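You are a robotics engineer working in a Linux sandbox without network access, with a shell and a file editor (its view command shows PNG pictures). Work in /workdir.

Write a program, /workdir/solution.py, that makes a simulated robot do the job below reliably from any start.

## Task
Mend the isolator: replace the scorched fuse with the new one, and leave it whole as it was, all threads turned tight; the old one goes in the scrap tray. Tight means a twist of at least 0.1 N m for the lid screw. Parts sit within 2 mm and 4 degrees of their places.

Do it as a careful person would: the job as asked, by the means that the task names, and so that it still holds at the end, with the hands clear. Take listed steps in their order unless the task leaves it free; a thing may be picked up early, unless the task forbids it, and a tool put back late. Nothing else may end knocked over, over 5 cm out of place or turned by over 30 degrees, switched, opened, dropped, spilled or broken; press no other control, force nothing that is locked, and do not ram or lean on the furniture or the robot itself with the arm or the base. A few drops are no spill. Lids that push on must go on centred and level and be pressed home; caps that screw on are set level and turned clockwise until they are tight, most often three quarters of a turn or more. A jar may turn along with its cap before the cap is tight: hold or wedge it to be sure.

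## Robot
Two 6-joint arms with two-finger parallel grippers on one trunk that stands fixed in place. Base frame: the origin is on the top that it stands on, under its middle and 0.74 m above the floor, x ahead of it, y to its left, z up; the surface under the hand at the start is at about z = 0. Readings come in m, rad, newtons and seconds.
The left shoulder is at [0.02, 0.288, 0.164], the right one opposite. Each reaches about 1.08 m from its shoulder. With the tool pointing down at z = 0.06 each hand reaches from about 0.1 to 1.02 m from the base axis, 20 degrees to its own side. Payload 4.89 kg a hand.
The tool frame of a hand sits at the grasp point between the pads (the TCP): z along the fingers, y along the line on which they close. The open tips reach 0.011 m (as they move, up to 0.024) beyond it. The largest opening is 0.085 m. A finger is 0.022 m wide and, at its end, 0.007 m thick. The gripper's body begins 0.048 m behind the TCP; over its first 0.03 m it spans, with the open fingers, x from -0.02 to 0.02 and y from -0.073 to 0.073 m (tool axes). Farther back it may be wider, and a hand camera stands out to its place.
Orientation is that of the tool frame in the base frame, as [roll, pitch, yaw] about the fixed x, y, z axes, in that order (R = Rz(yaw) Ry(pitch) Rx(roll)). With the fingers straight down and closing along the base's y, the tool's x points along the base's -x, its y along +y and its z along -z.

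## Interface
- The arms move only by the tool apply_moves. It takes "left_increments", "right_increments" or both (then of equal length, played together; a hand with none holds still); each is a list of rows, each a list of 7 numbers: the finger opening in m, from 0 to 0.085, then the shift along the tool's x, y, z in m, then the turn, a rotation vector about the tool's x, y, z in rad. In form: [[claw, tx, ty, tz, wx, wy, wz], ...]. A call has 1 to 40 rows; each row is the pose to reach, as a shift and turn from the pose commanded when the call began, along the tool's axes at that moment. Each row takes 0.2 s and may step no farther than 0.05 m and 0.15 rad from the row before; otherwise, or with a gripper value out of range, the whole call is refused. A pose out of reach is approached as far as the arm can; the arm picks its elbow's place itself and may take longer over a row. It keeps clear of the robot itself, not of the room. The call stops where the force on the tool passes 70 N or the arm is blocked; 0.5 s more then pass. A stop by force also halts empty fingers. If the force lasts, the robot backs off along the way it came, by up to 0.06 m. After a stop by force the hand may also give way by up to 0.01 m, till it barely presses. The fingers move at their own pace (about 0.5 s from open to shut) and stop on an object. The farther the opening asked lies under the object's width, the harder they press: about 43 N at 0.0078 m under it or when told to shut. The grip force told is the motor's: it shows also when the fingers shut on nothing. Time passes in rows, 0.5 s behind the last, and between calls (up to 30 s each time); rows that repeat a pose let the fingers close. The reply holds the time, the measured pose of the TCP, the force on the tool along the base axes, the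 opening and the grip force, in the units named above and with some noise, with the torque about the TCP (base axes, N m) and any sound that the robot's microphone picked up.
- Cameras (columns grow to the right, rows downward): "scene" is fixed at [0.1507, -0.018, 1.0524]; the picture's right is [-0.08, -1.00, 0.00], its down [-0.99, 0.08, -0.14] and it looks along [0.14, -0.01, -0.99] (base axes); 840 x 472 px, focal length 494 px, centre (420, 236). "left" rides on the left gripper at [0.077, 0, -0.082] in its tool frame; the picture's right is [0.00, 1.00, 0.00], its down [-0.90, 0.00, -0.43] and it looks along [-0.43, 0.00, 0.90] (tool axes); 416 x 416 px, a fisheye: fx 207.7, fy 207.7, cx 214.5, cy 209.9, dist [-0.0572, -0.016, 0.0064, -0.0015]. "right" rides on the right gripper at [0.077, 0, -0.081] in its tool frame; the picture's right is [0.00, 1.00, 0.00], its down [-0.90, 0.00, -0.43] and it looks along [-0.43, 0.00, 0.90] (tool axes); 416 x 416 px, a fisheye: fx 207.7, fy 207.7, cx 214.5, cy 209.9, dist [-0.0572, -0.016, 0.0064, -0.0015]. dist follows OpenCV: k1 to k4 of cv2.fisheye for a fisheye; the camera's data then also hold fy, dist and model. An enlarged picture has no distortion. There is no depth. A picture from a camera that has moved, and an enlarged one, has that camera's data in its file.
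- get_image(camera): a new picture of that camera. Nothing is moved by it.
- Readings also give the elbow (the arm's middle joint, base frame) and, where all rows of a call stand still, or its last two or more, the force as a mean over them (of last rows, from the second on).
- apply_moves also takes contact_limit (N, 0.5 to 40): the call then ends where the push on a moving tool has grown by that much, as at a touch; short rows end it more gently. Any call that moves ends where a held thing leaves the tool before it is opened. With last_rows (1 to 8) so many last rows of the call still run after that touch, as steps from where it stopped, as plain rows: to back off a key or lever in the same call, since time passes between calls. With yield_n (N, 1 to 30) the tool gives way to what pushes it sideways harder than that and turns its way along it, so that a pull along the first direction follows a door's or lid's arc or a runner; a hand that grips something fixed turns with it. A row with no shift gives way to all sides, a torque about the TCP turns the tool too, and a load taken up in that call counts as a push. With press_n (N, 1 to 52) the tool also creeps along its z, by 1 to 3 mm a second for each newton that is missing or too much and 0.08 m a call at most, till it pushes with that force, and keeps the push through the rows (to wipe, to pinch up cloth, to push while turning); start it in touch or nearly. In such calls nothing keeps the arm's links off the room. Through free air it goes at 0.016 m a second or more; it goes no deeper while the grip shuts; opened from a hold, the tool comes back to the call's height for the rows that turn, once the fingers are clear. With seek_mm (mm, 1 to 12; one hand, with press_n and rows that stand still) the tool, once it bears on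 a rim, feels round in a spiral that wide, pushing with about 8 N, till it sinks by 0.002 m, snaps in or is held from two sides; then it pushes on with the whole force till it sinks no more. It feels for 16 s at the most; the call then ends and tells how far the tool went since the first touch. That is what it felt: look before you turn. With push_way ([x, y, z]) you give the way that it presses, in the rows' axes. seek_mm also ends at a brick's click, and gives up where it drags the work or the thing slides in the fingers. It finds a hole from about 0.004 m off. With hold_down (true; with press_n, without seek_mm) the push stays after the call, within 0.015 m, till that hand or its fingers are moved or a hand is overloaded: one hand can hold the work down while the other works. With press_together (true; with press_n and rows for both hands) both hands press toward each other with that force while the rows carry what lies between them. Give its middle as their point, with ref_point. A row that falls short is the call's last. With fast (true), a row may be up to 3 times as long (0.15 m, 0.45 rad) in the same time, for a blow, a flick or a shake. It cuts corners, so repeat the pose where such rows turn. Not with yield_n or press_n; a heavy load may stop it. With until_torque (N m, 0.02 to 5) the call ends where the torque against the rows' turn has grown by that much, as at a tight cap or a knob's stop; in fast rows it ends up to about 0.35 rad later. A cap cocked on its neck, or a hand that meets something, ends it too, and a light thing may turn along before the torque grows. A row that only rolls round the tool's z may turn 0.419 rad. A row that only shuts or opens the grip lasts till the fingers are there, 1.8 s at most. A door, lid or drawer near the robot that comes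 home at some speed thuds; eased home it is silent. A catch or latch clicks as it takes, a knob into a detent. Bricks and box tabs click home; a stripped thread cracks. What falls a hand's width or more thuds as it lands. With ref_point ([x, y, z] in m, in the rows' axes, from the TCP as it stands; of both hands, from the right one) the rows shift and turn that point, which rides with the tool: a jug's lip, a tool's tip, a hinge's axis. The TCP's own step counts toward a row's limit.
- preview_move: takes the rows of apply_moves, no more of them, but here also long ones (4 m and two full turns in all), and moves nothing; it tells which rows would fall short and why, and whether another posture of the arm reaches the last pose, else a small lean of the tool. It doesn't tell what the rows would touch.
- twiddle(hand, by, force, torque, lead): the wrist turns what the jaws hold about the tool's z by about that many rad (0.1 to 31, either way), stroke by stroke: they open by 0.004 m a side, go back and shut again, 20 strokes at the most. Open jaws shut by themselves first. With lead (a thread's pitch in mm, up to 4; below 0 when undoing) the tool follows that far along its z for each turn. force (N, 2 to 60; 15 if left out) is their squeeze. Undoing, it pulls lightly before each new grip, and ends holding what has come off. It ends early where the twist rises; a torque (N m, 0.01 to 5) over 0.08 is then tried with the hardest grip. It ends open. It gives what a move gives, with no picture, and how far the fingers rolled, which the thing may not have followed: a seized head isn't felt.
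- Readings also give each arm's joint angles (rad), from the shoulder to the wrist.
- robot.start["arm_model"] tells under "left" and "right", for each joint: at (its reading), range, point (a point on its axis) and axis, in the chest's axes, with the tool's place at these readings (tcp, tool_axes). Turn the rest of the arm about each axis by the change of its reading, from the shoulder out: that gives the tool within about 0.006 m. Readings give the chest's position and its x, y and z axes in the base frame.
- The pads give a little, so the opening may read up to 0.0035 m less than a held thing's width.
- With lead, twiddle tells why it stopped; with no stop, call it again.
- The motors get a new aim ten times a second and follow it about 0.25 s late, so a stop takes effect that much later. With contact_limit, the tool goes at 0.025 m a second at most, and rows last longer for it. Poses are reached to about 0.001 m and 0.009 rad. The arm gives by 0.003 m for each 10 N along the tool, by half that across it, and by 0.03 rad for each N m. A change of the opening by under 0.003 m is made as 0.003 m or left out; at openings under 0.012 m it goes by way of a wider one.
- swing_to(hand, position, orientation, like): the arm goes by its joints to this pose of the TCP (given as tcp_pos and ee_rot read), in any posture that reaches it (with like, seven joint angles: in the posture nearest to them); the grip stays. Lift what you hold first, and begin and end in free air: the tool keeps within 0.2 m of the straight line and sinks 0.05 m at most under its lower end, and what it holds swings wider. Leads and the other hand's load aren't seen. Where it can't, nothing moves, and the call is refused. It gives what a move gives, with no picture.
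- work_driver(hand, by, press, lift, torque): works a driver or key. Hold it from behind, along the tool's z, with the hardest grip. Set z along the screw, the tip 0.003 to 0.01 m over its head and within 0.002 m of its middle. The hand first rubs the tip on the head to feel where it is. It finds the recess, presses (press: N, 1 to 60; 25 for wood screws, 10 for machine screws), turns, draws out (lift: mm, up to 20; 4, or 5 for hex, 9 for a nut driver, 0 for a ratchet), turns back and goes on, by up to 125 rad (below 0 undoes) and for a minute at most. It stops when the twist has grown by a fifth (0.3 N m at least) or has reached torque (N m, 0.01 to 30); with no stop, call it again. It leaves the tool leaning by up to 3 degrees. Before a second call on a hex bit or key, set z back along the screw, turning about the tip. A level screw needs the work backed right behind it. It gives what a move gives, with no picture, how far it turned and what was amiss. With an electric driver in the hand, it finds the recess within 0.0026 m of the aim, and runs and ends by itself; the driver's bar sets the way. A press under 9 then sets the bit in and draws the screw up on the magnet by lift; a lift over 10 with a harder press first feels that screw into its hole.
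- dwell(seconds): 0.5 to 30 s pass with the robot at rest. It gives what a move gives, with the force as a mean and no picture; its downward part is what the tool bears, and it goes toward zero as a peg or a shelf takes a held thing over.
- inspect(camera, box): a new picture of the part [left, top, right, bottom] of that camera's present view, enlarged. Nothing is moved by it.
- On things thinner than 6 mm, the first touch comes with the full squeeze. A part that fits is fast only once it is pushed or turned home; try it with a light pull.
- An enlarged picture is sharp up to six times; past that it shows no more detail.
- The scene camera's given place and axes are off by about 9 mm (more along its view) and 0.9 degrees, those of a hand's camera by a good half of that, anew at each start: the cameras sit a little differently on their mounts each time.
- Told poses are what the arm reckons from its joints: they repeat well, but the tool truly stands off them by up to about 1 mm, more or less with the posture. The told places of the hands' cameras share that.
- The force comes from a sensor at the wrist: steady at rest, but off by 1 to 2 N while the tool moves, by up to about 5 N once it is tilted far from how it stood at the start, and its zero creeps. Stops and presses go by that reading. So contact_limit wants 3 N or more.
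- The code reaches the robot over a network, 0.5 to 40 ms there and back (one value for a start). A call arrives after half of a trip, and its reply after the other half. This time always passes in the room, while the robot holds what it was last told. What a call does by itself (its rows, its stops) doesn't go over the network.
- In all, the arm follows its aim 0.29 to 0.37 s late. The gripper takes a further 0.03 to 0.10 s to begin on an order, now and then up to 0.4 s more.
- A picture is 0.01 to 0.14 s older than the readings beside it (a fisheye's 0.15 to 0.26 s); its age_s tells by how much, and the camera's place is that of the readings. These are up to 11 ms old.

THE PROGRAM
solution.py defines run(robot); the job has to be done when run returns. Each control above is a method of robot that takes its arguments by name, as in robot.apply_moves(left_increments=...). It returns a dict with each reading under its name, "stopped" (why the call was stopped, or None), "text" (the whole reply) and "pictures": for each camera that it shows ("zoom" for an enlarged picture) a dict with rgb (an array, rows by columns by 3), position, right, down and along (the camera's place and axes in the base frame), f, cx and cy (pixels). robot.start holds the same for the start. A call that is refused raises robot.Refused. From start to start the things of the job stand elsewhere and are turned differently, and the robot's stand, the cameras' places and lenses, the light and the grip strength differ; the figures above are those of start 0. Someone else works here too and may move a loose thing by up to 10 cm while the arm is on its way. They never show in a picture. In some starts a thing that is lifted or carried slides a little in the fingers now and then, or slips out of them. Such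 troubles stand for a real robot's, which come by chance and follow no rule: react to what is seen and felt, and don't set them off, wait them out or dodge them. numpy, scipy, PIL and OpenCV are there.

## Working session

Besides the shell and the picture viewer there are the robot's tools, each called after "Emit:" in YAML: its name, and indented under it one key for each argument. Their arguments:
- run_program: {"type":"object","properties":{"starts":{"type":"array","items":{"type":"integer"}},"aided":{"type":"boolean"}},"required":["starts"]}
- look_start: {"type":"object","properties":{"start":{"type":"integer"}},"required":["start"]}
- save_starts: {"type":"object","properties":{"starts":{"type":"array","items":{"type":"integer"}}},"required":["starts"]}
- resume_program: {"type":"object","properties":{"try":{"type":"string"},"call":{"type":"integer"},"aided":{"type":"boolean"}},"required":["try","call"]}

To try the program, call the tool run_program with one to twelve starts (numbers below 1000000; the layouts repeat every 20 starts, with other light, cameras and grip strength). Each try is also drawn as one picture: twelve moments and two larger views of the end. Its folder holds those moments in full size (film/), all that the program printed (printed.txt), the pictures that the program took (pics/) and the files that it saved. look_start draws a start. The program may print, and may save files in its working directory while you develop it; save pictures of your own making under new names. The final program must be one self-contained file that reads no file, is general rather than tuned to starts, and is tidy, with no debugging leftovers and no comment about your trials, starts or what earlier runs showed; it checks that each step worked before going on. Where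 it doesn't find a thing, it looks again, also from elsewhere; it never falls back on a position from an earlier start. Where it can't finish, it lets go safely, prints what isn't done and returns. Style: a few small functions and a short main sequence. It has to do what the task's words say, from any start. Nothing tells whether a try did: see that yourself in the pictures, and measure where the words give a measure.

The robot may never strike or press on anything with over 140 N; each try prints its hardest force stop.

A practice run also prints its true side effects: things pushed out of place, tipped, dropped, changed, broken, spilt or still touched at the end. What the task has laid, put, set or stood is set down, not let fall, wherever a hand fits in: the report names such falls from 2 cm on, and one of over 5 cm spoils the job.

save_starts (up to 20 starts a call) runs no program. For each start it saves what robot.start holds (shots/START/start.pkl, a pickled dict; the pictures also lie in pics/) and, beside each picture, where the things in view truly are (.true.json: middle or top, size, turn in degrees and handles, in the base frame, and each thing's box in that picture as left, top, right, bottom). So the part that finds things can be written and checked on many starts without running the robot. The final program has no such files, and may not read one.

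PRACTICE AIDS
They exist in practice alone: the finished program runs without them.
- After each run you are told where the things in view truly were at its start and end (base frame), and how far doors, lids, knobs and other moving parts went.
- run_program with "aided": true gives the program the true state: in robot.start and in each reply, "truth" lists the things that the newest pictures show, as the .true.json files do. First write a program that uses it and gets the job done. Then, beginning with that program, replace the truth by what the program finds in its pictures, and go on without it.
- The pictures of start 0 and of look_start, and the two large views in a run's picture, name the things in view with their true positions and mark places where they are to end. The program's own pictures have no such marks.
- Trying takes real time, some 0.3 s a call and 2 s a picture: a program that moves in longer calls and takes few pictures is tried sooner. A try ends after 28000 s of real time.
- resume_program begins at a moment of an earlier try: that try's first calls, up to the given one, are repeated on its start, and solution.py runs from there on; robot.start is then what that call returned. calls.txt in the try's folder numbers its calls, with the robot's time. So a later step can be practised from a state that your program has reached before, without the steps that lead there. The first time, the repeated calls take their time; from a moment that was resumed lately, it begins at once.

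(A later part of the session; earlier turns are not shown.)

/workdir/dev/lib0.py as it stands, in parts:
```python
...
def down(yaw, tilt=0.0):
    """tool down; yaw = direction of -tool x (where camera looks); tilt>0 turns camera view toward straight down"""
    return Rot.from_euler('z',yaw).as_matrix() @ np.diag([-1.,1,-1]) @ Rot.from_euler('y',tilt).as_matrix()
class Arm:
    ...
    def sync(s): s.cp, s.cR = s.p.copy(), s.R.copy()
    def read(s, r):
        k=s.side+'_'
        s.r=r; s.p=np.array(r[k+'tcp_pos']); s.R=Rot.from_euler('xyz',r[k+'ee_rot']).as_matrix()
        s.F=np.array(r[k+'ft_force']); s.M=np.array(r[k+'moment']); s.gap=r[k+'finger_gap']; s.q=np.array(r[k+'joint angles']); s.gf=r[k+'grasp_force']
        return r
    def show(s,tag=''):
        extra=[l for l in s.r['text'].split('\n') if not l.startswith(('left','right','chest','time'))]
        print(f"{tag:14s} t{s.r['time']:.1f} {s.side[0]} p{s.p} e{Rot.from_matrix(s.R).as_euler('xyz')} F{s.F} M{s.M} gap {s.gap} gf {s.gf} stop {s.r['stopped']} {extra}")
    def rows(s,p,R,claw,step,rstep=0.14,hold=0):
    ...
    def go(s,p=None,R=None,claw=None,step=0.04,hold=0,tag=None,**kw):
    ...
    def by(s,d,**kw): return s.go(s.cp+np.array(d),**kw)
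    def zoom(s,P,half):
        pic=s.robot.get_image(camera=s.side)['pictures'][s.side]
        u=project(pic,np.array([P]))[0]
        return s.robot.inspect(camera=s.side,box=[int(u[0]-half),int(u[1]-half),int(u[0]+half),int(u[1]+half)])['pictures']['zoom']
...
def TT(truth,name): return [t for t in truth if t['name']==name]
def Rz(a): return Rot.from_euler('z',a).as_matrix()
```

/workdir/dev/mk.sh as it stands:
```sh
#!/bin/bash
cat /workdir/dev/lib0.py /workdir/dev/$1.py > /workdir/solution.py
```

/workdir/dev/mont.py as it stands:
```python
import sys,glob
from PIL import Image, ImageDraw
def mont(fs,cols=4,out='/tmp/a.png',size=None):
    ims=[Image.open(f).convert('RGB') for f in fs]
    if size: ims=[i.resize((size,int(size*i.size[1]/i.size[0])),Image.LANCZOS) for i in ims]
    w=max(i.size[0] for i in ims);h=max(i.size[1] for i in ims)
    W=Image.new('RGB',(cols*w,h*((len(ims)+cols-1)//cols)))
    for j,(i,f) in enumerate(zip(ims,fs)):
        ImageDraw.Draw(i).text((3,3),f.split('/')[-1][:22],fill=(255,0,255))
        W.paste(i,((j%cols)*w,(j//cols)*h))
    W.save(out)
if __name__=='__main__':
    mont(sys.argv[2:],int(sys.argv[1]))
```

View /tmp/a.png

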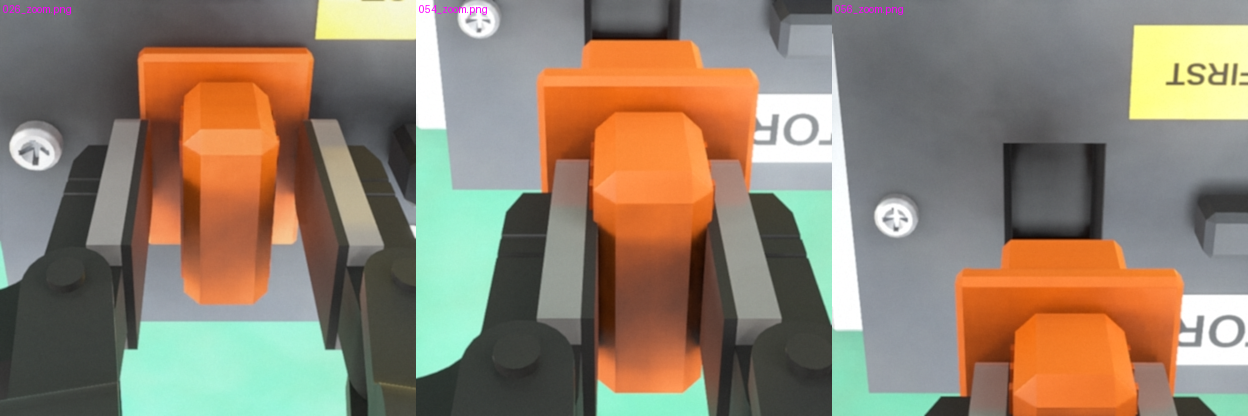

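```bash
cd /workdir; python3 - <<'E'
import re
s=open('dev/lib0.py').read()
s=s.replace("""stop {s.r['stopped']} {extra}")""","""stop {(s.r['stopped'] or '')[:90]} {[e for e in extra if e!=s.r['stopped']]}")
    def truth(s,*names):
        s.robot.get_image(camera='scene'); r=s.robot.get_image(camera=s.side)
        s.tr=r['truth']
        print('     ',[(t['name'][:14],t.get('centre'),t.get('yaw'),t.get('tilt'),t.get('now')) for t in r['truth'] if any(n in t['name'] for n in names)])
        return r['truth']""")
open('dev/lib0.py','w').write(s)
E
cat > dev/e3.py <<'E'
def run(robot):
    a=Arm(robot,'right'); tr=robot.start['truth']
    lid=TT(tr,'isolator lid')[0]; c=np.array(lid['centre']); c[2]=0; y=np.radians(lid['yaw'])
    L=lambda x,yy,z: c+Rz(y)@[x,yy,z]
    a.go(L(0.048,0,0.3),down(y+np.pi/2),claw=0.03)
    a.go(L(0.048,0,0.12))
    a.go(L(0.048,0,0.088),contact_limit=5,tag='down')
    a.go(claw=0.0,hold=3,tag='grip')
    a.by([0,0,0.02],step=0.002,tag='pull')
    a.by([0,0,0.04])
    a.go([0.35,0.03,0.15])
    a.go([0.35,0.03,0.065])
    a.go([0.35,0.03,0.05],contact_limit=4,step=0.002,tag='set')
    a.go(claw=0.03,hold=2)
    a.by([0,0,0.25]); a.truth('plug')
    d=TT(tr,'electric cross screwdriver')[0]; b=np.array(TT(tr,'tool block')[0]['centre']); b[2]=0; dy=np.radians(d['yaw'])
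    D=lambda x,yy,z: b+Rz(dy)@[x,yy,z]
    a.go(claw=0.085)
    R=down(dy,-0.9)
    a.go(D(0,0,0.105)-R[:,2]*0.17,R,hold=2,tag='pre')
    a.zoom(D(0,0,0.13),70)
    a.go(D(0,0,0.105)-R[:,2]*0.08,R,hold=2,tag='pre')
    a.zoom(D(0,0,0.13),80)
    a.go(D(0,0,0.105)-R[:,2]*0.0,R,hold=2,tag='at',contact_limit=4)
    a.zoom(D(0,0,0.11),70)
    for k in range(12):
        a.by(Rz(dy)@[0,0.002 if k else 0.008,0],tag='push',hold=2); a.truth('way','block','electric cross screwdriver')
        if np.linalg.norm(a.F)>12: break
    a.zoom(D(0,0,0.11),70)
    a.go(D(0,0,0.105)); a.truth('way','block','electric')
    a.go(D(0,0,0.105)-R[:,2]*0.1)
    a.zoom(D(0,0,0.11),70)
E
dev/mk.sh e3
```

```text
(no output)
```

Emit:
run_program:
  starts: [0]
  aided: true

```text
start 0: the program ran to its end; ended at 50 s after 67 calls; force stops 0; side effects: none; picture: runs/005_start0/film.png
truly, at the start (base frame, m): isolator middle [0.219, -0.066, 0.026], turned -84.0 degrees; isolator lid middle [0.225, -0.065, 0.059], turned -84.0 degrees; new fuse middle [0.46, -0.15, 0.011], turned -80.0 degrees; lid screw middle [0.216, 0.023, 0.049], turned -84.0 degrees; lid screw middle [0.235, -0.152, 0.049], turned -84.0 degrees; orange service plug middle [0.231, -0.113, 0.057], turned -84.0 degrees; scrap top [0.37, 0.185, 0.004], turned -88.0 degrees; electric cross screwdriver middle [0.434, -0.406, 0.159], turned -72.0 degrees; way bar (green end pushed in: it drives in; red: o middle [0.429, -0.407, 0.108], slid to 0.005 (shut -0.005, open 0.005); leaflet middle [0.692, -0.159, 0.133], turned -90.0 degrees; electric cross screwdriver shaft middle [0.435, -0.406, 0.055], turned to -0.0 degrees (shut 0.0, open 360.0); tool block middle [0.435, -0.405, 0.035], turned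 -72.0 degrees; fuse rest middle [0.4, -0.255, 0.009], turned -87.0 degrees; scrap tray middle [0.37, 0.185, 0.011], turned -88.0 degrees; screw stand middle [0.315, -0.255, 0.009], turned -92.0 degrees
truly, at the end (base frame, m): isolator middle [0.219, -0.067, 0.026], turned -84.0 degrees; isolator lid middle [0.225, -0.067, 0.059], turned -84.0 degrees; new fuse middle [0.46, -0.15, 0.011], turned -80.0 degrees; lid screw middle [0.216, 0.021, 0.049], turned -84.0 degrees; lid screw middle [0.235, -0.154, 0.049], turned -84.0 degrees; orange service plug middle [0.351, 0.03, 0.027], turned -84.0 degrees; scrap top [0.37, 0.185, 0.004], turned -88.0 degrees; electric cross screwdriver middle [0.453, -0.399, 0.159], turned -71.0 degrees; way bar (green end pushed in: it drives in; red: o middle [0.447, -0.401, 0.109], slid to 0.005 (shut -0.005, open 0.005); electric cross screwdriver shaft middle [0.45, -0.4, 0.055], turned to -0.0 degrees (shut 0.0, open 360.0); tool block middle [0.45, -0.4, 0.035], turned -72.0 degrees; fuse rest middle [0.4, -0.255, 0.009], turned -87.0 degrees; screw stand middle [0.315, -0.255, 0.009], turned -92.0 degrees; leaflet middle [0.692, -0.159, 0.133], turned -90.0 degrees; scrap tray middle [0.37, 0.185, 0.011], turned -88.0 degrees
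truly, parts that move: way bar (green end pushed in: it drives in; red: o slides from -5 (shut) to 5 (open) mm: 5 at the start, 4.5 to 5 on the way, 5 at the end; electric cross screwdriver shaft turns from 0 (shut) to 360 (open) degrees: -0 at the start, -0 to -0 on the way, -0 at the end
12 0.897  1.887 ] F[-4.2  0.4 -0.8] M[-0.21 -0.39  0.09] gap 0.0852 gf 0.6 stop  []
      [('way bar (green', [0.438, -0.404, 0.109], None, None, 0.0045), ('electric cross', [0.441, -0.403, 0.055], None, None, -0.0), ('electric cross', [0.443, -0.402, 0.159], -72.0, 1, None), ('tool block', [0.441, -0.403, 0.035], -72.0, 0, None)]
push           t42.2 r p[ 0.4552 -0.398   0.1043] e[3.1412 0.897  1.887 ] F[-3.8  0.4 -0.7] M[-0.19 -0.38  0.08] gap 0.0852 gf 0.7 stop  []
      [('way bar (green', [0.439, -0.404, 0.109], None, None, 0.0046), ('electric cross', [0.443, -0.403, 0.055], None, None, -0.0), ('electric cross', [0.445, -0.402, 0.159], -72.0, 1, None), ('tool block', [0.442, -0.403, 0.035], -72.0, 0, None)]
push           t43.6 r p[ 0.4575 -0.3978  0.1043] e[3.1412 0.897  1.887 ] F[-4.1  0.9 -0.9] M[-0.23 -0.38  0.08] gap 0.0852 gf 0.3 stop  []
      [('way bar (green', [0.441, -0.403, 0.109], None, None, 0.0046), ('electric cross', [0.444, -0.402, 0.055], None, None, -0.0), ('electric cross', [0.447, -0.401, 0.159], -71.0, 1, None), ('tool block', [0.444, -0.402, 0.035], -72.0, 0, None)]
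push           t45.0 r p[ 0.4597 -0.3971  0.1045] e[3.14  0.897 1.885] F[-3.7  0.9 -0.6] M[-0.19 -0.35  0.05] gap 0.0852 gf 0.7 stop  []
      [('way bar (green', [0.443, -0.402, 0.109], None, None, 0.0046), ('electric cross', [0.447, -0.401, 0.055], None, None, -0.0), ('electric cross', [0.449, -0.4, 0.159], -71.0, 1, None), ('tool block', [0.446, -0.401, 0.035], -72.0, 0, None)]
push           t46.5 r p[ 0.4613 -0.3965  0.1045] e[3.14  0.897 1.885] F[-3.7  0.2 -0.9] M[-0.13 -0.43  0.15] gap 0.0852 gf 0.9 stop  []
      [('way bar (green', [0.445, -0.401, 0.109], None, None, 0.0047), ('electric cross', [0.449, -0.4, 0.055], None, None, -0.0), ('electric cross', [0.451, -0.4, 0.159], -71.0, 1, None), ('tool block', [0.448, -0.401, 0.035], -72.0, 0, None)]
push           t47.9 r p[ 0.4632 -0.3955  0.1046] e[3.14  0.897 1.887] F[-2.8 -0.1 -1.5] M[-0.19 -0.38  0.07] gap 0.0852 gf 0.4 stop  []
      [('way bar (green', [0.447, -0.401, 0.109], None, None, 0.0047), ('electric cross', [0.451, -0.4, 0.055], None, None, -0.0), ('electric cross', [0.453, -0.399, 0.159], -71.0, 1, None), ('tool block', [0.45, -0.4, 0.035], -72.0, 0, None)]
      [('way bar (green', [0.447, -0.401, 0.109], None, None, 0.005), ('electric cross', [0.45, -0.4, 0.055], None, None, -0.0), ('electric cross', [0.453, -0.399, 0.159], -71.0, 1, None), ('tool block', [0.45, -0.4, 0.035], -72.0, 0, None)]
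```

```bash
cd /workdir; head -18 runs/005_start0/printed.txt | cut -c1-250; python3 dev/mont.py 3 runs/005_start0/pics/*zoom.png
```

```text
down           t6.2 r p[ 0.2295 -0.1132  0.0886] e[-3.14  -0.001 -3.037] F[-0.9 -0.3 -0.3] M[ 0.06 -0.12  0.01] gap 0.03 gf 0.1 stop  []
grip           t7.9 r p[ 0.2294 -0.113   0.0887] e[-3.14  -0.001 -3.037] F[-1.   0.3 -0.1] M[ 0.12 -0.12  0.01] gap 0.016 gf 43.0 stop  []
pull           t10.6 r p[ 0.2298 -0.1127  0.108 ] e[-3.14  -0.001 -3.037] F[-0.7  0.2 -1.3] M[-0.04 -0.11 -0.01] gap 0.016 gf 42.8 stop  ['heard: pop']
set            t16.3 r p[0.3501 0.0301 0.0585] e[-3.14  -0.001 -3.037] F[-0.9  0.   0.6] M[-0.01 -0.15  0.  ] gap 0.016 gf 42.1 stop stopped in row 6 (right hand): the force on the tool changed by as much as was asked; the  []
      [('orange service', [0.351, 0.03, 0.027], -84.0, 0, None)]
pre            t24.8 r p[ 0.3935 -0.2782  0.2097] e[3.133 0.899 1.883] F[-1.1  2.6 -1.3] M[-0.28 -0.35 -0.01] gap 0.0852 gf 0.0 stop  []
pre            t26.6 r p[ 0.4153 -0.346   0.154 ] e[3.138 0.897 1.885] F[-1.   1.8 -0.7] M[-0.16 -0.33  0.01] gap 0.0852 gf 0.1 stop  []
at             t31.0 r p[ 0.4349 -0.4047  0.1042] e[3.14  0.897 1.885] F[-0.8  1.4 -1.6] M[-0.2  -0.34  0.02] gap 0.0852 gf 0.0 stop  []
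push           t32.4 r p[ 0.4429 -0.4026  0.1044] e[3.138 0.897 1.885] F[-1.7  1.5 -1.3] M[-0.2  -0.43  0.1 ] gap 0.0852 gf 0.1 stop  []
      [('way bar (green', [0.429, -0.407, 0.108], None, None, 0.005), ('electric cross', [0.435, -0.406, 0.055], None, None, -0.0), ('electric cross', [0.434, -0.406, 0.159], -72.0, 0, None), ('tool block', [0.435, -0.405, 0.035], -72.0, 0, None)]
push           t33.8 r p[ 0.4448 -0.402   0.104 ] e[3.14  0.897 1.885] F[-1.1  1.6 -1.6] M[-0.24 -0.37  0.03] gap 0.0852 gf 0.0 stop  []
      [('way bar (green', [0.429, -0.407, 0.108], None, None, 0.005), ('electric cross', [0.435, -0.406, 0.055], None, None, -0.0), ('electric cross', [0.434, -0.406, 0.159], -72.0, 0, None), ('tool block', [0.435, -0.405, 0.035], -72.0, 0, None)]
push           t35.2 r p[ 0.4464 -0.4014  0.104 ] e[3.14  0.897 1.885] F[-1.4  1.6 -1.5] M[-0.22 -0.4   0.07] gap 0.0852 gf 0.0 stop  []
      [('way bar (green', [0.431, -0.407, 0.109], None, None, 0.005), ('electric cross', [0.435, -0.405, 0.055], None, None, 0.0), ('electric cross', [0.436, -0.405, 0.159], -72.0, 0, None), ('tool block', [0.435, -0.405, 0.035], -72.0, 0, None)]
push           t36.6 r p[ 0.4479 -0.4005  0.1044] e[3.1412 0.897  1.888 ] F[-4.3  1.  -0.2] M[-0.26 -0.37  0.07] gap 0.0852 gf 0.8 stop  []
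      [('way bar (green', [0.432, -0.406, 0.109], None, None, 0.0045), ('electric cross', [0.435, -0.405, 0.055], None, None, 0.0), ('electric cross', [0.437, -0.404, 0.159], -72.0, 1, None), ('tool block', [0.435, -0.405, 0.035], -72.0, 0, None)]
push           t38.0 r p[ 0.4497 -0.3999  0.1045] e[3.1412 0.897  1.887 ] F[-4.5  0.4 -0.2] M[-0.23 -0.39  0.12] gap 0.0852 gf 1.1 stop  []
      [('way bar (green', [0.434, -0.406, 0.109], None, None, 0.0045), ('electric cross', [0.437, -0.405, 0.055], None, None, 0.0), ('electric cross', [0.44, -0.404, 0.159], -72.0, 2, None), ('tool block', [0.436, -0.405, 0.035], -72.0, 0, None)]
```

View /tmp/a.png

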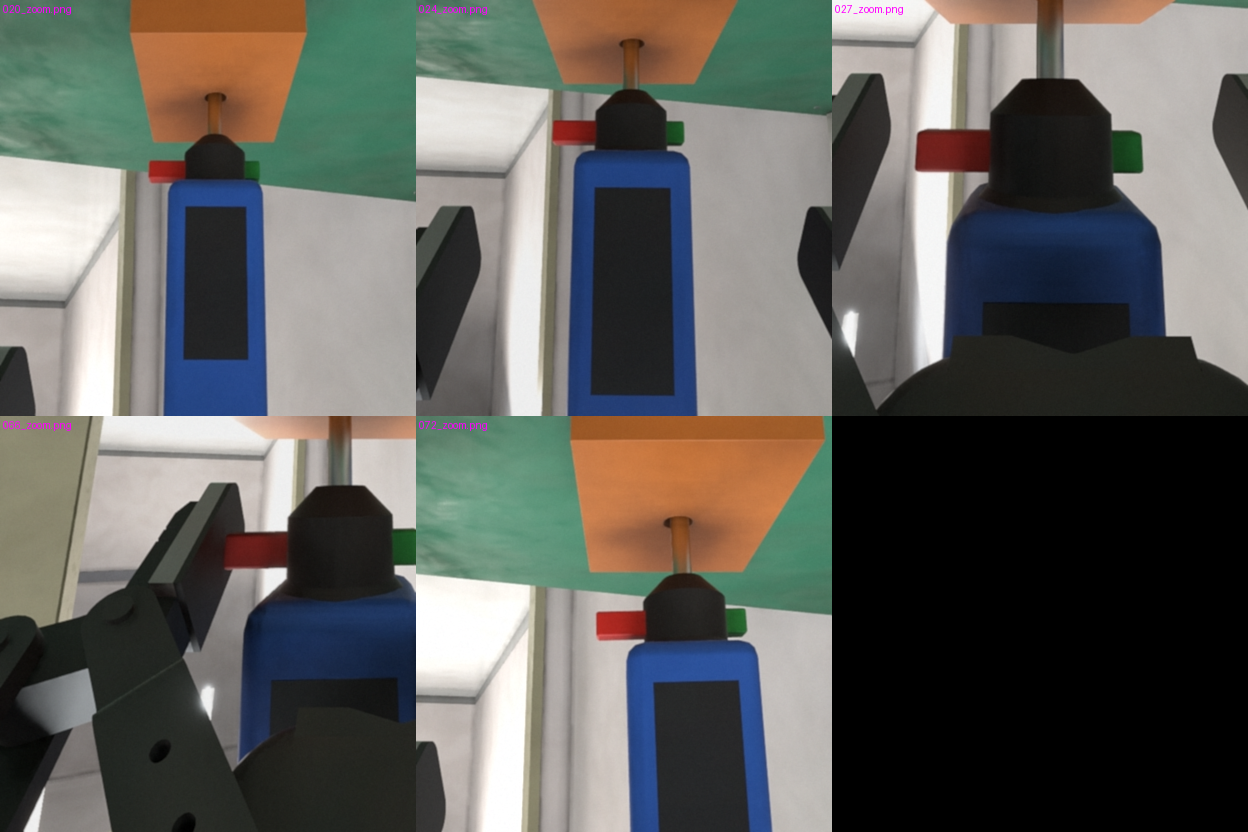

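```bash
cd /workdir; cat > dev/e4.py <<'E'
def run(robot):
    a=Arm(robot,'right'); l=Arm(robot,'left'); tr=robot.start['truth']
    lid=TT(tr,'isolator lid')[0]; c=np.array(lid['centre']); c[2]=0; y=np.radians(lid['yaw'])
    L=lambda x,yy,z: c+Rz(y)@[x,yy,z]
    a.go(L(-0.015,0,0.3),down(y),claw=0.03)
    a.go(L(-0.015,0,0.12))
    a.go(L(-0.015,0,0.081),contact_limit=5,tag='down')
    a.go(claw=0.0,hold=3,tag='grip')
    for k in range(7):
        a.by([0,0,0.003],step=0.002,hold=2,tag='pull'); a.truth('isolator')
    a.by([0,0,-0.021],step=0.002)
    a.go(claw=0.03,hold=2); a.by([0,0,0.05])
    a.go(L(0.048,0,0.12),down(y+np.pi/2),claw=0.03)
    a.go(L(0.048,0,0.088),contact_limit=5,tag='down')
    a.go(claw=0.0,hold=3,tag='grip')
    a.by([0,0,0.02],step=0.002,tag='pull')
    a.by([0,0,0.04])
    a.go([0.35,0.03,0.15])
    a.go([0.35,0.03,0.065])
    a.go([0.35,0.03,0.05],contact_limit=4,step=0.002,tag='set')
    a.go(claw=0.03,hold=2)
    a.by([0,0,0.25]); a.truth('plug')
    d=TT(tr,'electric cross screwdriver')[0]; b=np.array(d['centre']); b[2]=0; dy=np.radians(d['yaw'])
    D=lambda x,yy,z: b+Rz(dy)@[x,yy,z]
    a.go(D(0,0,0.3),down(dy),claw=0.07)
    a.go(D(0,0,0.24))
    a.go(D(0,0,0.19),contact_limit=4,tag='over')
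    a.go(claw=0.0,hold=3,tag='grip'); a.truth('electric','block')
    a.by([0,0,0.1],step=0.02,hold=2,tag='lift'); a.truth('electric','block')
    a.zoom(a.p+[0,0,-0.15],33)
    a.go([0.36,-0.1,0.32],down(-np.pi/2),tag='meet'); a.truth('electric','way')
    bar=a.cp+[0,0,-0.082]
    R=down(-np.pi/2,-1.0)
    l.go(bar-R[:,2]*0.17,R,hold=2,tag='pre')
    l.zoom(bar+[0,0,-0.03],70)
    l.go(bar+[0,0,-0.005]-R[:,2]*0.005,R,hold=2,tag='at',contact_limit=4)
    for k in range(9):
        l.by([0.002 if k else 0.012,0,0],tag='push',hold=2); l.truth('way','electric cross screwdriver')
        if np.linalg.norm(l.F)>12: break
    l.zoom(bar,70)
    l.go(bar+[0,0,-0.005]-R[:,2]*0.005); l.truth('way','electric')
    l.go(bar-R[:,2]*0.17)
    l.zoom(bar+[0,0,-0.03],70)
    l.go([0.35,0.3,0.35],down(0))
E
dev/mk.sh e4
```

```text
(no output)
```

Emit:
run_program:
  starts: [0]
  aided: true

```text
start 0: the program ran to its end; ended at 89 s after 94 calls; force stops 0; side effects: wj drivers power is still touched; picture: runs/006_start0/film.png
truly, at the start (base frame, m): isolator middle [0.219, -0.066, 0.026], turned -84.0 degrees; isolator lid middle [0.225, -0.065, 0.059], turned -84.0 degrees; new fuse middle [0.46, -0.15, 0.011], turned -80.0 degrees; lid screw middle [0.216, 0.023, 0.049], turned -84.0 degrees; lid screw middle [0.235, -0.152, 0.049], turned -84.0 degrees; orange service plug middle [0.231, -0.113, 0.057], turned -84.0 degrees; scrap top [0.37, 0.185, 0.004], turned -88.0 degrees; electric cross screwdriver middle [0.434, -0.406, 0.159], turned -72.0 degrees; way bar (green end pushed in: it drives in; red: o middle [0.429, -0.407, 0.108], slid to 0.005 (shut -0.005, open 0.005); leaflet middle [0.692, -0.159, 0.133], turned -90.0 degrees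; electric cross screwdriver shaft middle [0.435, -0.406, 0.055], turned to -0.0 degrees (shut 0.0, open 360.0); tool block middle [0.435, -0.405, 0.035], turned -72.0 degrees; fuse rest middle [0.4, -0.255, 0.009], turned -87.0 degrees; scrap tray middle [0.37, 0.185, 0.011], turned -88.0 degrees; screw stand middle [0.315, -0.255, 0.009], turned -92.0 degrees
truly, at the end (base frame, m): isolator middle [0.217, -0.068, 0.026], turned -84.0 degrees; isolator lid middle [0.224, -0.067, 0.059], turned -84.0 degrees; new fuse middle [0.46, -0.15, 0.011], turned -80.0 degrees; lid screw middle [0.215, 0.021, 0.049], turned -84.0 degrees; lid screw middle [0.232, -0.155, 0.049], turned -84.0 degrees; orange service plug middle [0.349, 0.03, 0.027], turned -84.0 degrees; scrap top [0.37, 0.185, 0.004], turned -88.0 degrees; electric cross screwdriver middle [0.36, -0.1, 0.289], turned -90.0 degrees; way bar (green end pushed in: it drives in; red: o middle [0.365, -0.1, 0.239], slid to -0.005 (shut -0.005, open 0.005); electric cross screwdriver shaft middle [0.361, -0.1, 0.185], turned to 0.0 degrees (shut 0.0, open 360.0); fuse rest middle [0.4, -0.255, 0.009], turned -87.0 degrees; screw stand middle [0.315, -0.255, 0.009], turned -92.0 degrees; scrap tray middle [0.37, 0.185, 0.011], turned -88.0 degrees; leaflet middle [0.692, -0.159, 0.133], turned -90.0 degrees; tool block middle [0.435, -0.406, 0.035], turned -72.0 degrees
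truly, parts that move: way bar (green end pushed in: it drives in; red: o slides from -5 (shut) to 5 (open) mm: 5 at the start, -5 to 5 on the way, -5 at the end; electric cross screwdriver shaft turns from 0 (shut) to 360 (open) degrees: -0 at the start, -0 to -0 on the way, 0 at the end
None, None, 0.0)]
push           t74.2 l p[ 0.3758 -0.0959  0.2358] e[-3.135  0.998  1.578] F[-1.3  0.1 -1.2] M[-0.21  0.   -0.04] gap 0.0852 gf 0.0 stop  []
      [('way bar (green', [0.359, -0.1, 0.239], None, None, 0.002), ('electric cross', [0.361, -0.1, 0.289], -90.0, 1, None), ('electric cross', [0.362, -0.1, 0.185], None, None, 0.0)]
push           t75.6 l p[ 0.378  -0.0961  0.2356] e[-3.135  0.999  1.576] F[ 0.3  0.9 -1.4] M[-0.23 -0.01 -0.05] gap 0.0852 gf 0.0 stop  ['heard: click']
      [('way bar (green', [0.366, -0.1, 0.239], None, None, -0.005), ('electric cross', [0.36, -0.1, 0.289], -90.0, 0, None), ('electric cross', [0.361, -0.1, 0.185], None, None, 0.0)]
push           t77.0 l p[ 0.38   -0.0955  0.2356] e[-3.135  0.999  1.576] F[ 0.8  0.7 -1.2] M[-0.19  0.03 -0.1 ] gap 0.0852 gf 0.0 stop  []
      [('way bar (green', [0.366, -0.1, 0.239], None, None, -0.005), ('electric cross', [0.36, -0.1, 0.289], -90.0, 0, None), ('electric cross', [0.361, -0.1, 0.185], None, None, 0.0)]
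push           t78.4 l p[ 0.382  -0.0957  0.2355] e[-3.135  0.999  1.576] F[ 0.7  0.6 -1.3] M[-0.2   0.03 -0.1 ] gap 0.0852 gf 0.1 stop  []
      [('way bar (green', [0.366, -0.1, 0.239], None, None, -0.005), ('electric cross', [0.36, -0.1, 0.289], -90.0, 0, None), ('electric cross', [0.361, -0.1, 0.185], None, None, 0.0)]
push           t79.8 l p[ 0.3834 -0.096   0.2354] e[-3.136  0.998  1.576] F[-2.6  0.6 -0.7] M[-0.16 -0.01 -0.08] gap 0.0852 gf 0.4 stop  []
      [('way bar (green', [0.367, -0.1, 0.239], None, None, -0.005), ('electric cross', [0.361, -0.1, 0.289], -90.0, 1, None), ('electric cross', [0.362, -0.1, 0.185], None, None, 0.0)]
push           t81.2 l p[ 0.3848 -0.0963  0.2357] e[-3.138  1.     1.572] F[-5.7  1.  -0.6] M[-0.15 -0.07 -0.1 ] gap 0.0852 gf 0.2 stop  []
      [('way bar (green', [0.368, -0.101, 0.239], None, None, -0.005), ('electric cross', [0.362, -0.1, 0.289], -90.0, 1, None), ('electric cross', [0.364, -0.101, 0.185], None, None, 0.0)]
push           t82.7 l p[ 0.3857 -0.0964  0.2359] e[3.138 1.    1.567] F[-7.7  1.  -0.6] M[-0.11 -0.13 -0.04] gap 0.0856 gf 0.7 stop  []
      [('way bar (green', [0.369, -0.101, 0.239], None, None, -0.005), ('electric cross', [0.363, -0.1, 0.289], -90.0, 1, None), ('electric cross', [0.366, -0.101, 0.186], None, None, 0.0)]
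      [('way bar (green', [0.365, -0.1, 0.239], None, None, -0.005), ('electric cross', [0.36, -0.1, 0.289], -90.0, 0, None), ('electric cross', [0.361, -0.1, 0.185], None, None, 0.0)]
```

```bash
cd /workdir; head -36 runs/006_start0/printed.txt | cut -c1-230; python3 dev/mont.py 4 runs/006_start0/pics/*zoom.png; tail -22 runs/006_start0/calls.txt | head -3
```

```text
down           t7.0 r p[ 0.2234 -0.0505  0.0814] e[-3.141  0.002  1.675] F[-0.5  0.1 -0.8] M[-0.04 -0.1   0.01] gap 0.03 gf 0.1 stop  []
grip           t8.7 r p[ 0.2241 -0.0503  0.0816] e[3.14  0.002 1.677] F[ 1.1  1.1 -0.2] M[-0.52 -0.25 -0.07] gap 0.012 gf 42.8 stop  []
pull           t10.2 r p[ 0.2239 -0.0504  0.0816] e[3.14  0.004 1.677] F[ 4.2  0.  -9. ] M[ 0.4  -0.17  0.1 ] gap 0.012 gf 43.3 stop  []
      [('isolator', [0.219, -0.066, 0.026], -84.0, 0, None), ('isolator lid', [0.225, -0.065, 0.059], -84.0, 0, None)]
pull           t11.8 r p[ 0.2229 -0.0509  0.0817] e[-3.14   0.004  1.679] F[ -0.1   1.4 -17.8] M[ 0.5  -0.21  0.1 ] gap 0.012 gf 42.8 stop  []
      [('isolator', [0.218, -0.066, 0.026], -84.0, 0, None), ('isolator lid', [0.224, -0.066, 0.059], -84.0, 0, None)]
pull           t13.4 r p[ 0.2228 -0.0501  0.083 ] e[ 3.141 -0.007  1.675] F[ -0.1   0.2 -24.4] M[ 0.44 -0.07  0.01] gap 0.012 gf 42.9 stop  []
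      [('isolator', [0.218, -0.065, 0.027], -84.0, 1, None), ('isolator lid', [0.224, -0.065, 0.06], -84.0, 1, None)]
pull           t15.0 r p[ 0.2233 -0.05    0.0861] e[ 3.141 -0.009  1.675] F[ -0.8   0.1 -24.4] M[ 0.36 -0.11 -0.02] gap 0.012 gf 42.7 stop  []
      [('isolator', [0.218, -0.065, 0.03], -84.0, 1, None), ('isolator lid', [0.225, -0.065, 0.063], -84.0, 1, None)]
pull           t16.6 r p[ 0.2229 -0.0501  0.0891] e[ 3.141 -0.009  1.675] F[ -0.9   0.2 -24. ] M[ 0.35 -0.11  0.  ] gap 0.012 gf 42.8 stop  []
      [('isolator', [0.218, -0.065, 0.033], -84.0, 1, None), ('isolator lid', [0.224, -0.065, 0.066], -84.0, 1, None)]
pull           t18.2 r p[ 0.2232 -0.0501  0.0921] e[ 3.141 -0.009  1.675] F[  0.   -0.5 -24.8] M[ 0.45  0.   -0.02] gap 0.012 gf 42.2 stop  []
      [('isolator', [0.218, -0.065, 0.036], -84.0, 1, None), ('isolator lid', [0.224, -0.065, 0.069], -84.0, 1, None)]
pull           t19.9 r p[ 0.2227 -0.0502  0.0952] e[ 3.141 -0.009  1.675] F[ -0.8  -0.4 -24.7] M[ 0.42 -0.1  -0.02] gap 0.012 gf 43.3 stop  []
      [('isolator', [0.218, -0.065, 0.039], -84.0, 1, None), ('isolator lid', [0.224, -0.065, 0.072], -84.0, 1, None)]
down           t31.0 r p[ 0.2301 -0.1128  0.0885] e[ 3.138  0.002 -3.04 ] F[-0.8  0.2  0.2] M[-0.02 -0.12  0.02] gap 0.03 gf 0.1 stop  []
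grip           t32.7 r p[ 0.2298 -0.112   0.0886] e[ 3.136  0.002 -3.04 ] F[-2.   2.9 -0.1] M[ 0.   -0.2   0.02] gap 0.016 gf 43.2 stop  []
pull           t35.4 r p[ 0.2296 -0.1127  0.108 ] e[ 3.141  0.002 -3.035] F[-0.6 -0.1 -1.4] M[ 0.02 -0.07 -0.01] gap 0.016 gf 42.9 stop  ['heard: pop']
set            t41.1 r p[0.3496 0.0302 0.0584] e[ 3.141  0.002 -3.035] F[-0.4  0.   0.3] M[ 0.   -0.08  0.  ] gap 0.016 gf 43.0 stop stopped in row 6 (right hand): the force on the tool changed by as much as was asked; the  []
      [('orange service', [0.349, 0.03, 0.027], -84.0, 0, None)]
over           t51.8 r p[ 0.4341 -0.4061  0.1896] e[-3.138 -0.002  1.886] F[-1.  -0.2 -0.1] M[ 0.02 -0.15  0.02] gap 0.07 gf 0.0 stop  []
grip           t53.5 r p[ 0.4342 -0.4062  0.1899] e[-3.138 -0.002  1.886] F[-1.3 -0.1 -0.1] M[ 0.   -0.19  0.  ] gap 0.0456 gf 41.0 stop  []
      [('electric cross', [0.434, -0.406, 0.159], -72.0, 0, None), ('electric cross', [0.435, -0.406, 0.055], None, None, -0.0), ('tool block', [0.435, -0.405, 0.035], -72.0, 0, None)]
lift           t55.9 r p[ 0.434  -0.4057  0.2902] e[-3.138 -0.002  1.886] F[-1.2  0.5 -4.2] M[-0.07 -0.17 -0.01] gap 0.0456 gf 41.1 stop  []
      [('electric cross', [0.434, -0.405, 0.259], -72.0, 0, None), ('electric cross', [0.434, -0.405, 0.155], None, None, 0.0), ('tool block', [0.435, -0.406, 0.035], -72.0, 0, None)]
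meet           t58.4 r p[ 0.3601 -0.0996  0.3199] e[3.14  0.    1.572] F[-0.5 -0.4 -3.3] M[ 0.05 -0.09  0.  ] gap 0.0456 gf 41.7 stop  []
      [('electric cross', [0.36, -0.1, 0.289], -90.0, 0, None), ('way bar (green', [0.356, -0.1, 0.238], None, None, 0.005), ('electric cross', [0.361, -0.1, 0.185], None, None, -0.0)]
pre            t62.2 l p[0.3601 0.0428 0.3305] e[-3.135  0.998  1.576] F[ 1.   0.6 -1.9] M[-0.25  0.05 -0.14] gap 0.0852 gf 0.0 stop  []
at             t70.1 l p[ 0.3598 -0.0962  0.2359] e[-3.135  0.998  1.576] F[ 0.6  1.  -1.9] M[-0.28  0.02 -0.07] gap 0.0852 gf 0.0 stop  []
push           t71.4 l p[ 0.372  -0.0962  0.2359] e[-3.135  0.998  1.576] F[ 0.1  0.6 -1.3] M[-0.21 -0.02 -0.02] gap 0.0852 gf 0.0 stop  []
      [('way bar (green', [0.356, -0.1, 0.239], None, None, 0.005), ('electric cross', [0.36, -0.1, 0.289], -90.0, 0, None), ('electric cross', [0.361, -0.1, 0.185], None, None, -0.0)]
push           t72.8 l p[ 0.3737 -0.0963  0.2357] e[-3.135  0.998  1.576] F[-2.1  0.9 -1. ] M[-0.2  -0.02 -0.06] gap 0.0852 gf 0.1 stop  []
      [('way bar (green', [0.357, -0.1, 0.239], None, None, 0.0046), ('electric cross', [0.361, -0.1, 0.289], -90.0, 1, None), ('electric cross', [0.362, -0.1, 0.185], None, None, 0.0)]
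push           t74.2 l p[ 0.3758 -0.0959  0.2358] e[-3.135  0.998  1.578] F[-1.3  0.1 -1.2] M[-0.21  0.   -0.04] gap 0.0852 gf 0.0 stop  []
      [('way bar (green', [0.359, -0.1, 0.239], None, None, 0.002), ('electric cross', [0.361, -0.1, 0.289], -90.0, 1, None), ('electric cross', [0.362, -0.1, 0.185], None, None, 0.0)]
73 77.1 s get_image
74 78.4 s apply_moves
75 78.5 s get_image
```

View /tmp/a.png

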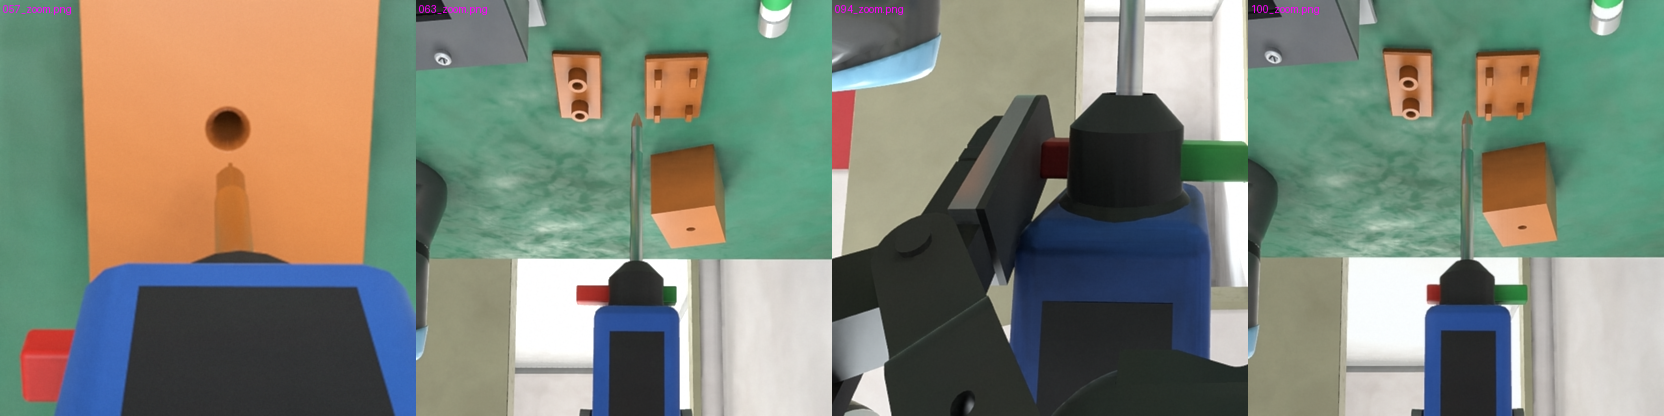

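```bash
cd /workdir; cat > dev/e5.py <<'E'
def run(robot):
    a=Arm(robot,'right'); l=Arm(robot,'left'); a.claw=0.0
    tr=a.truth('lid screw','stand')
    sc=sorted([np.array(t['centre']) for t in TT(tr,'lid screw')],key=lambda p:p[1])
    st=TT(tr,'screw stand')[0]
    TIP=0.184
    def wd(**k):
        a.read(robot.work_driver(hand='right',**k)); a.sync(); a.show('driver'); print(a.r['stopped']); a.truth('lid screw','electric','isolator')
    for i,s in enumerate(sc):
        a.go([s[0],s[1],0.12+TIP],down(0))
        a.go([s[0],s[1],0.066+TIP],hold=2,tag='above'); a.zoom(s+[0,0,0.01],33)
        wd(by=-125,press=10); a.zoom(s+[0,0,0.01],33)
        if i==0:
            wd(by=-1,press=5,lift=20); a.zoom(s+[0,0,0.01],33)
        a.go([a.p[0],a.p[1],0.12+TIP],down(0),step=0.01); a.truth('lid screw'); a.zoom(a.p+[0,0,-TIP],33)
        h=np.array(st['centre'])+Rz(np.radians(st['yaw']))@[0.02*(1-2*i),0,0]
        a.go([h[0],h[1],0.12+TIP]); a.go([h[0],h[1],0.04+TIP],hold=2); a.truth('lid screw'); a.zoom(h,33)
        a.go([h[0],h[1],0.012+TIP],step=0.002,contact_limit=3,tag='in stand'); a.truth('lid screw'); a.zoom(h,33)
        a.by([0,0,0.03],step=0.01); a.truth('lid screw'); a.zoom(h,33)
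        break
E
dev/mk.sh e5
```

```text
(no output)
```

Emit:
resume_program:
  try: "006_start0"
  call: 94
  aided: true

```text
start 0: the program crashed; ended at 94 s after 7 calls; force stops 0; side effects: wj drivers power is still touched; picture: runs/007_start0/film.png
truly, at the start (base frame, m): isolator middle [0.219, -0.066, 0.026], turned -84.0 degrees; isolator lid middle [0.225, -0.065, 0.059], turned -84.0 degrees; new fuse middle [0.46, -0.15, 0.011], turned -80.0 degrees; lid screw middle [0.216, 0.023, 0.049], turned -84.0 degrees; lid screw middle [0.235, -0.152, 0.049], turned -84.0 degrees; orange service plug middle [0.231, -0.113, 0.057], turned -84.0 degrees; scrap top [0.37, 0.185, 0.004], turned -88.0 degrees; electric cross screwdriver middle [0.434, -0.406, 0.159], turned -72.0 degrees; way bar (green end pushed in: it drives in; red: o middle [0.429, -0.407, 0.108], slid to 0.005 (shut -0.005, open 0.005); leaflet middle [0.692, -0.159, 0.133], turned -90.0 degrees; electric cross screwdriver shaft middle [0.435, -0.406, 0.055], turned to -0.0 degrees (shut 0.0, open 360.0); tool block middle [0.435, -0.405, 0.035], turned -72.0 degrees; fuse rest middle [0.4, -0.255, 0.009], turned -87.0 degrees; scrap tray middle [0.37, 0.185, 0.011], turned -88.0 degrees; screw stand middle [0.315, -0.255, 0.009], turned -92.0 degrees
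truly, at the end (base frame, m): isolator middle [0.217, -0.068, 0.026], turned -84.0 degrees; isolator lid middle [0.224, -0.067, 0.059], turned -84.0 degrees; new fuse middle [0.46, -0.15, 0.011], turned -80.0 degrees; lid screw middle [0.215, 0.021, 0.049], turned -84.0 degrees; lid screw middle [0.232, -0.155, 0.049], turned -84.0 degrees; orange service plug middle [0.349, 0.03, 0.027], turned -84.0 degrees; scrap top [0.37, 0.185, 0.004], turned -88.0 degrees; electric cross screwdriver middle [0.233, -0.154, 0.218], turned 0.0 degrees; electric cross screwdriver shaft middle [0.232, -0.153, 0.114], turned to 0.0 degrees (shut 0.0, open 360.0); screw stand middle [0.315, -0.255, 0.009], turned -92.0 degrees; fuse rest middle [0.4, -0.255, 0.009], turned -87.0 degrees; scrap tray middle [0.37, 0.185, 0.011], turned -88.0 degrees; tool block middle [0.435, -0.406, 0.035], turned -72.0 degrees
truly, parts that move: way bar (green end pushed in: it drives in; red: o slides from -5 (shut) to 5 (open) mm: 5 at the start, -5 to 5 on the way, -5 at the end; electric cross screwdriver shaft turns from 0 (shut) to 360 (open) degrees: -0 at the start, -0 to -0 on the way, 0 at the end
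      [('lid screw', [0.215, 0.021, 0.049], -84.0, 0, None), ('lid screw', [0.232, -0.155, 0.049], -84.0, 0, None), ('screw stand', [0.315, -0.255, 0.009], -92.0, 0, None)]
above          t93.7 r p[ 0.2327 -0.1546  0.2494] e[3.14 0.   3.14] F[-0.9 -0.2 -3.9] M[ 0.01 -0.13  0.01] gap 0.0456 gf 40.9 stop  []
Traceback (most recent call last):
  File "solution.py", line 74, in run
    wd(by=-125,press=10); a.zoom(s+[0,0,0.01],33)
    ~~^^^^^^^^^^^^^^^^^^
  File "solution.py", line 70, in wd
    a.read(robot.work_driver(hand='right',**k)); a.sync(); a.show('driver'); print(a.r['stopped']); a.truth('lid screw','electric','isolator')
           ~~~~~~~~~~~~~~~~~^^^^^^^^^^^^^^^^^^
Refused: null is not a number from 0 to 20
```

```bash
cd /workdir; sed -i 's/wd(by=-125,press=10)/wd(by=-125,press=10,lift=4,torque=2)/; s/wd(by=-1,press=5,lift=20)/wd(by=-1,press=5,lift=20,torque=2)/' dev/e5.py; dev/mk.sh e5
```

```text
(no output)
```

Emit:
resume_program:
  try: "006_start0"
  call: 94
  aided: true

```text
start 0: the program ran to its end; ended at 223 s after 37 calls; force stops 0; side effects: wj drivers power is still touched; picture: runs/008_start0/film.png
truly, at the start (base frame, m): isolator middle [0.219, -0.066, 0.026], turned -84.0 degrees; isolator lid middle [0.225, -0.065, 0.059], turned -84.0 degrees; new fuse middle [0.46, -0.15, 0.011], turned -80.0 degrees; lid screw middle [0.216, 0.023, 0.049], turned -84.0 degrees; lid screw middle [0.235, -0.152, 0.049], turned -84.0 degrees; orange service plug middle [0.231, -0.113, 0.057], turned -84.0 degrees; scrap top [0.37, 0.185, 0.004], turned -88.0 degrees; electric cross screwdriver middle [0.434, -0.406, 0.159], turned -72.0 degrees; way bar (green end pushed in: it drives in; red: o middle [0.429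, -0.407, 0.108], slid to 0.005 (shut -0.005, open 0.005); leaflet middle [0.692, -0.159, 0.133], turned -90.0 degrees; electric cross screwdriver shaft middle [0.435, -0.406, 0.055], turned to -0.0 degrees (shut 0.0, open 360.0); tool block middle [0.435, -0.405, 0.035], turned -72.0 degrees; fuse rest middle [0.4, -0.255, 0.009], turned -87.0 degrees; scrap tray middle [0.37, 0.185, 0.011], turned -88.0 degrees; screw stand middle [0.315, -0.255, 0.009], turned -92.0 degrees
truly, at the end (base frame, m): isolator middle [0.217, -0.068, 0.026], turned -84.0 degrees; isolator lid middle [0.224, -0.067, 0.059], turned -84.0 degrees; new fuse middle [0.46, -0.15, 0.011], turned -80.0 degrees; lid screw middle [0.215, 0.02, 0.053], turned 158.0 degrees; lid screw middle [0.232, -0.155, 0.049], turned -84.0 degrees; orange service plug middle [0.349, 0.03, 0.027], turned -84.0 degrees; scrap top [0.37, 0.185, 0.004], turned -88.0 degrees; electric cross screwdriver middle [0.314, -0.275, 0.192], turned 0.0 degrees; way bar (green end pushed in: it drives in; red: o middle [0.314, -0.269, 0.141], slid to -0.005 (shut -0.005, open 0.005); electric cross screwdriver shaft middle [0.314, -0.274, 0.088], turned to 6661.8 degrees (shut 0.0, open 360.0); screw stand middle [0.314, -0.255, 0.009], turned -93.0 degrees; fuse rest middle [0.4, -0.255, 0.009], turned -87.0 degrees; tool block middle [0.435, -0.406, 0.035], turned -72.0 degrees; scrap tray middle [0.37, 0.185, 0.011], turned -88.0 degrees; leaflet middle [0.692, -0.159, 0.133], turned -90.0 degrees
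truly, parts that move: way bar (green end pushed in: it drives in; red: o slides from -5 (shut) to 5 (open) mm: 5 at the start, -5 to 5 on the way, -5 at the end; electric cross screwdriver shaft turns from 0 (shut) to 360 (open) degrees: -0 at the start, -0 to 6661.8 on the way, 6661.8 at the end
      [('lid screw', [0.215, 0.021, 0.049], -84.0, 0, None), ('screw stand', [0.315, -0.255, 0.009], -92.0, 0, None)]
above          t93.7 r p[0.216  0.0218 0.2498] e[3.14  0.003 3.138] F[-0.4  0.2 -3.5] M[-0.04 -0.08  0.02] gap 0.0456 gf 40.9 stop  []
driver         t128.5 r p[0.216  0.0213 0.2475] e[-3.131 -0.005  3.138] F[-0.8  0.2 -3.7] M[-0.03 -0.12 -0.01] gap 0.0452 gf 39.5 stop it comes no further out ['turned: 0.0', 'stopped: it comes no further out']
it comes no further out
      [('isolator', [0.217, -0.068, 0.026], -84.0, 0, None), ('isolator lid', [0.224, -0.067, 0.059], -84.0, 0, None), ('lid screw', [0.215, 0.021, 0.053], -108.0, 0, None), ('electric cross', [0.216, 0.021, 0.216], 0.0, 0, None), ('electric cross', [0.215, 0.021, 0.112], None, None, 5723.2)]
driver         t210.7 r p[0.2141 0.0238 0.2879] e[-3.124 -0.01  -1.995] F[-0.7 -0.2 -3.8] M[ 0.   -0.11 -0.01] gap 0.0432 gf 39.6 stop nothing hangs on the bit ['turned: 0.0', 'stopped: nothing hangs on the bit']
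nothing hangs on the bit
      [('isolator', [0.217, -0.068, 0.026], -84.0, 0, None), ('isolator lid', [0.224, -0.067, 0.059], -84.0, 0, None), ('lid screw', [0.215, 0.02, 0.053], 158.0, 0, None), ('lid screw', [0.232, -0.155, 0.049], -84.0, 0, None), ('electric cross', [0.214, 0.023, 0.254], 66.0, 1, None), ('electric cross', [0.214, 0.021, 0.15], None, None, 6661.8)]
      [('lid screw', [0.215, 0.02, 0.053], 158.0, 0, None)]
      [('lid screw', [0.215, 0.02, 0.053], 158.0, 0, None), ('lid screw', [0.232, -0.155, 0.049], -84.0, 0, None)]
in stand       t221.0 r p[ 0.314  -0.2747  0.1962] e[-3.14  -0.004  3.141] F[-1.   0.2 -3.6] M[-0.04 -0.15  0.01] gap 0.0432 gf 39.2 stop  []
      [('lid screw', [0.215, 0.02, 0.053], 158.0, 0, None), ('lid screw', [0.232, -0.155, 0.049], -84.0, 0, None)]
      [('lid screw', [0.215, 0.02, 0.053], 158.0, 0, None), ('lid screw', [0.232, -0.155, 0.049], -84.0, 0, None)]
```

```bash
cd /workdir; python3 dev/mont.py 4 runs/008_start0/pics/*zoom.png; grep -n work_driver runs/008_start0/calls.txt
```

```text
101:101 128.5 s work_driver
106:106 210.7 s work_driver
```

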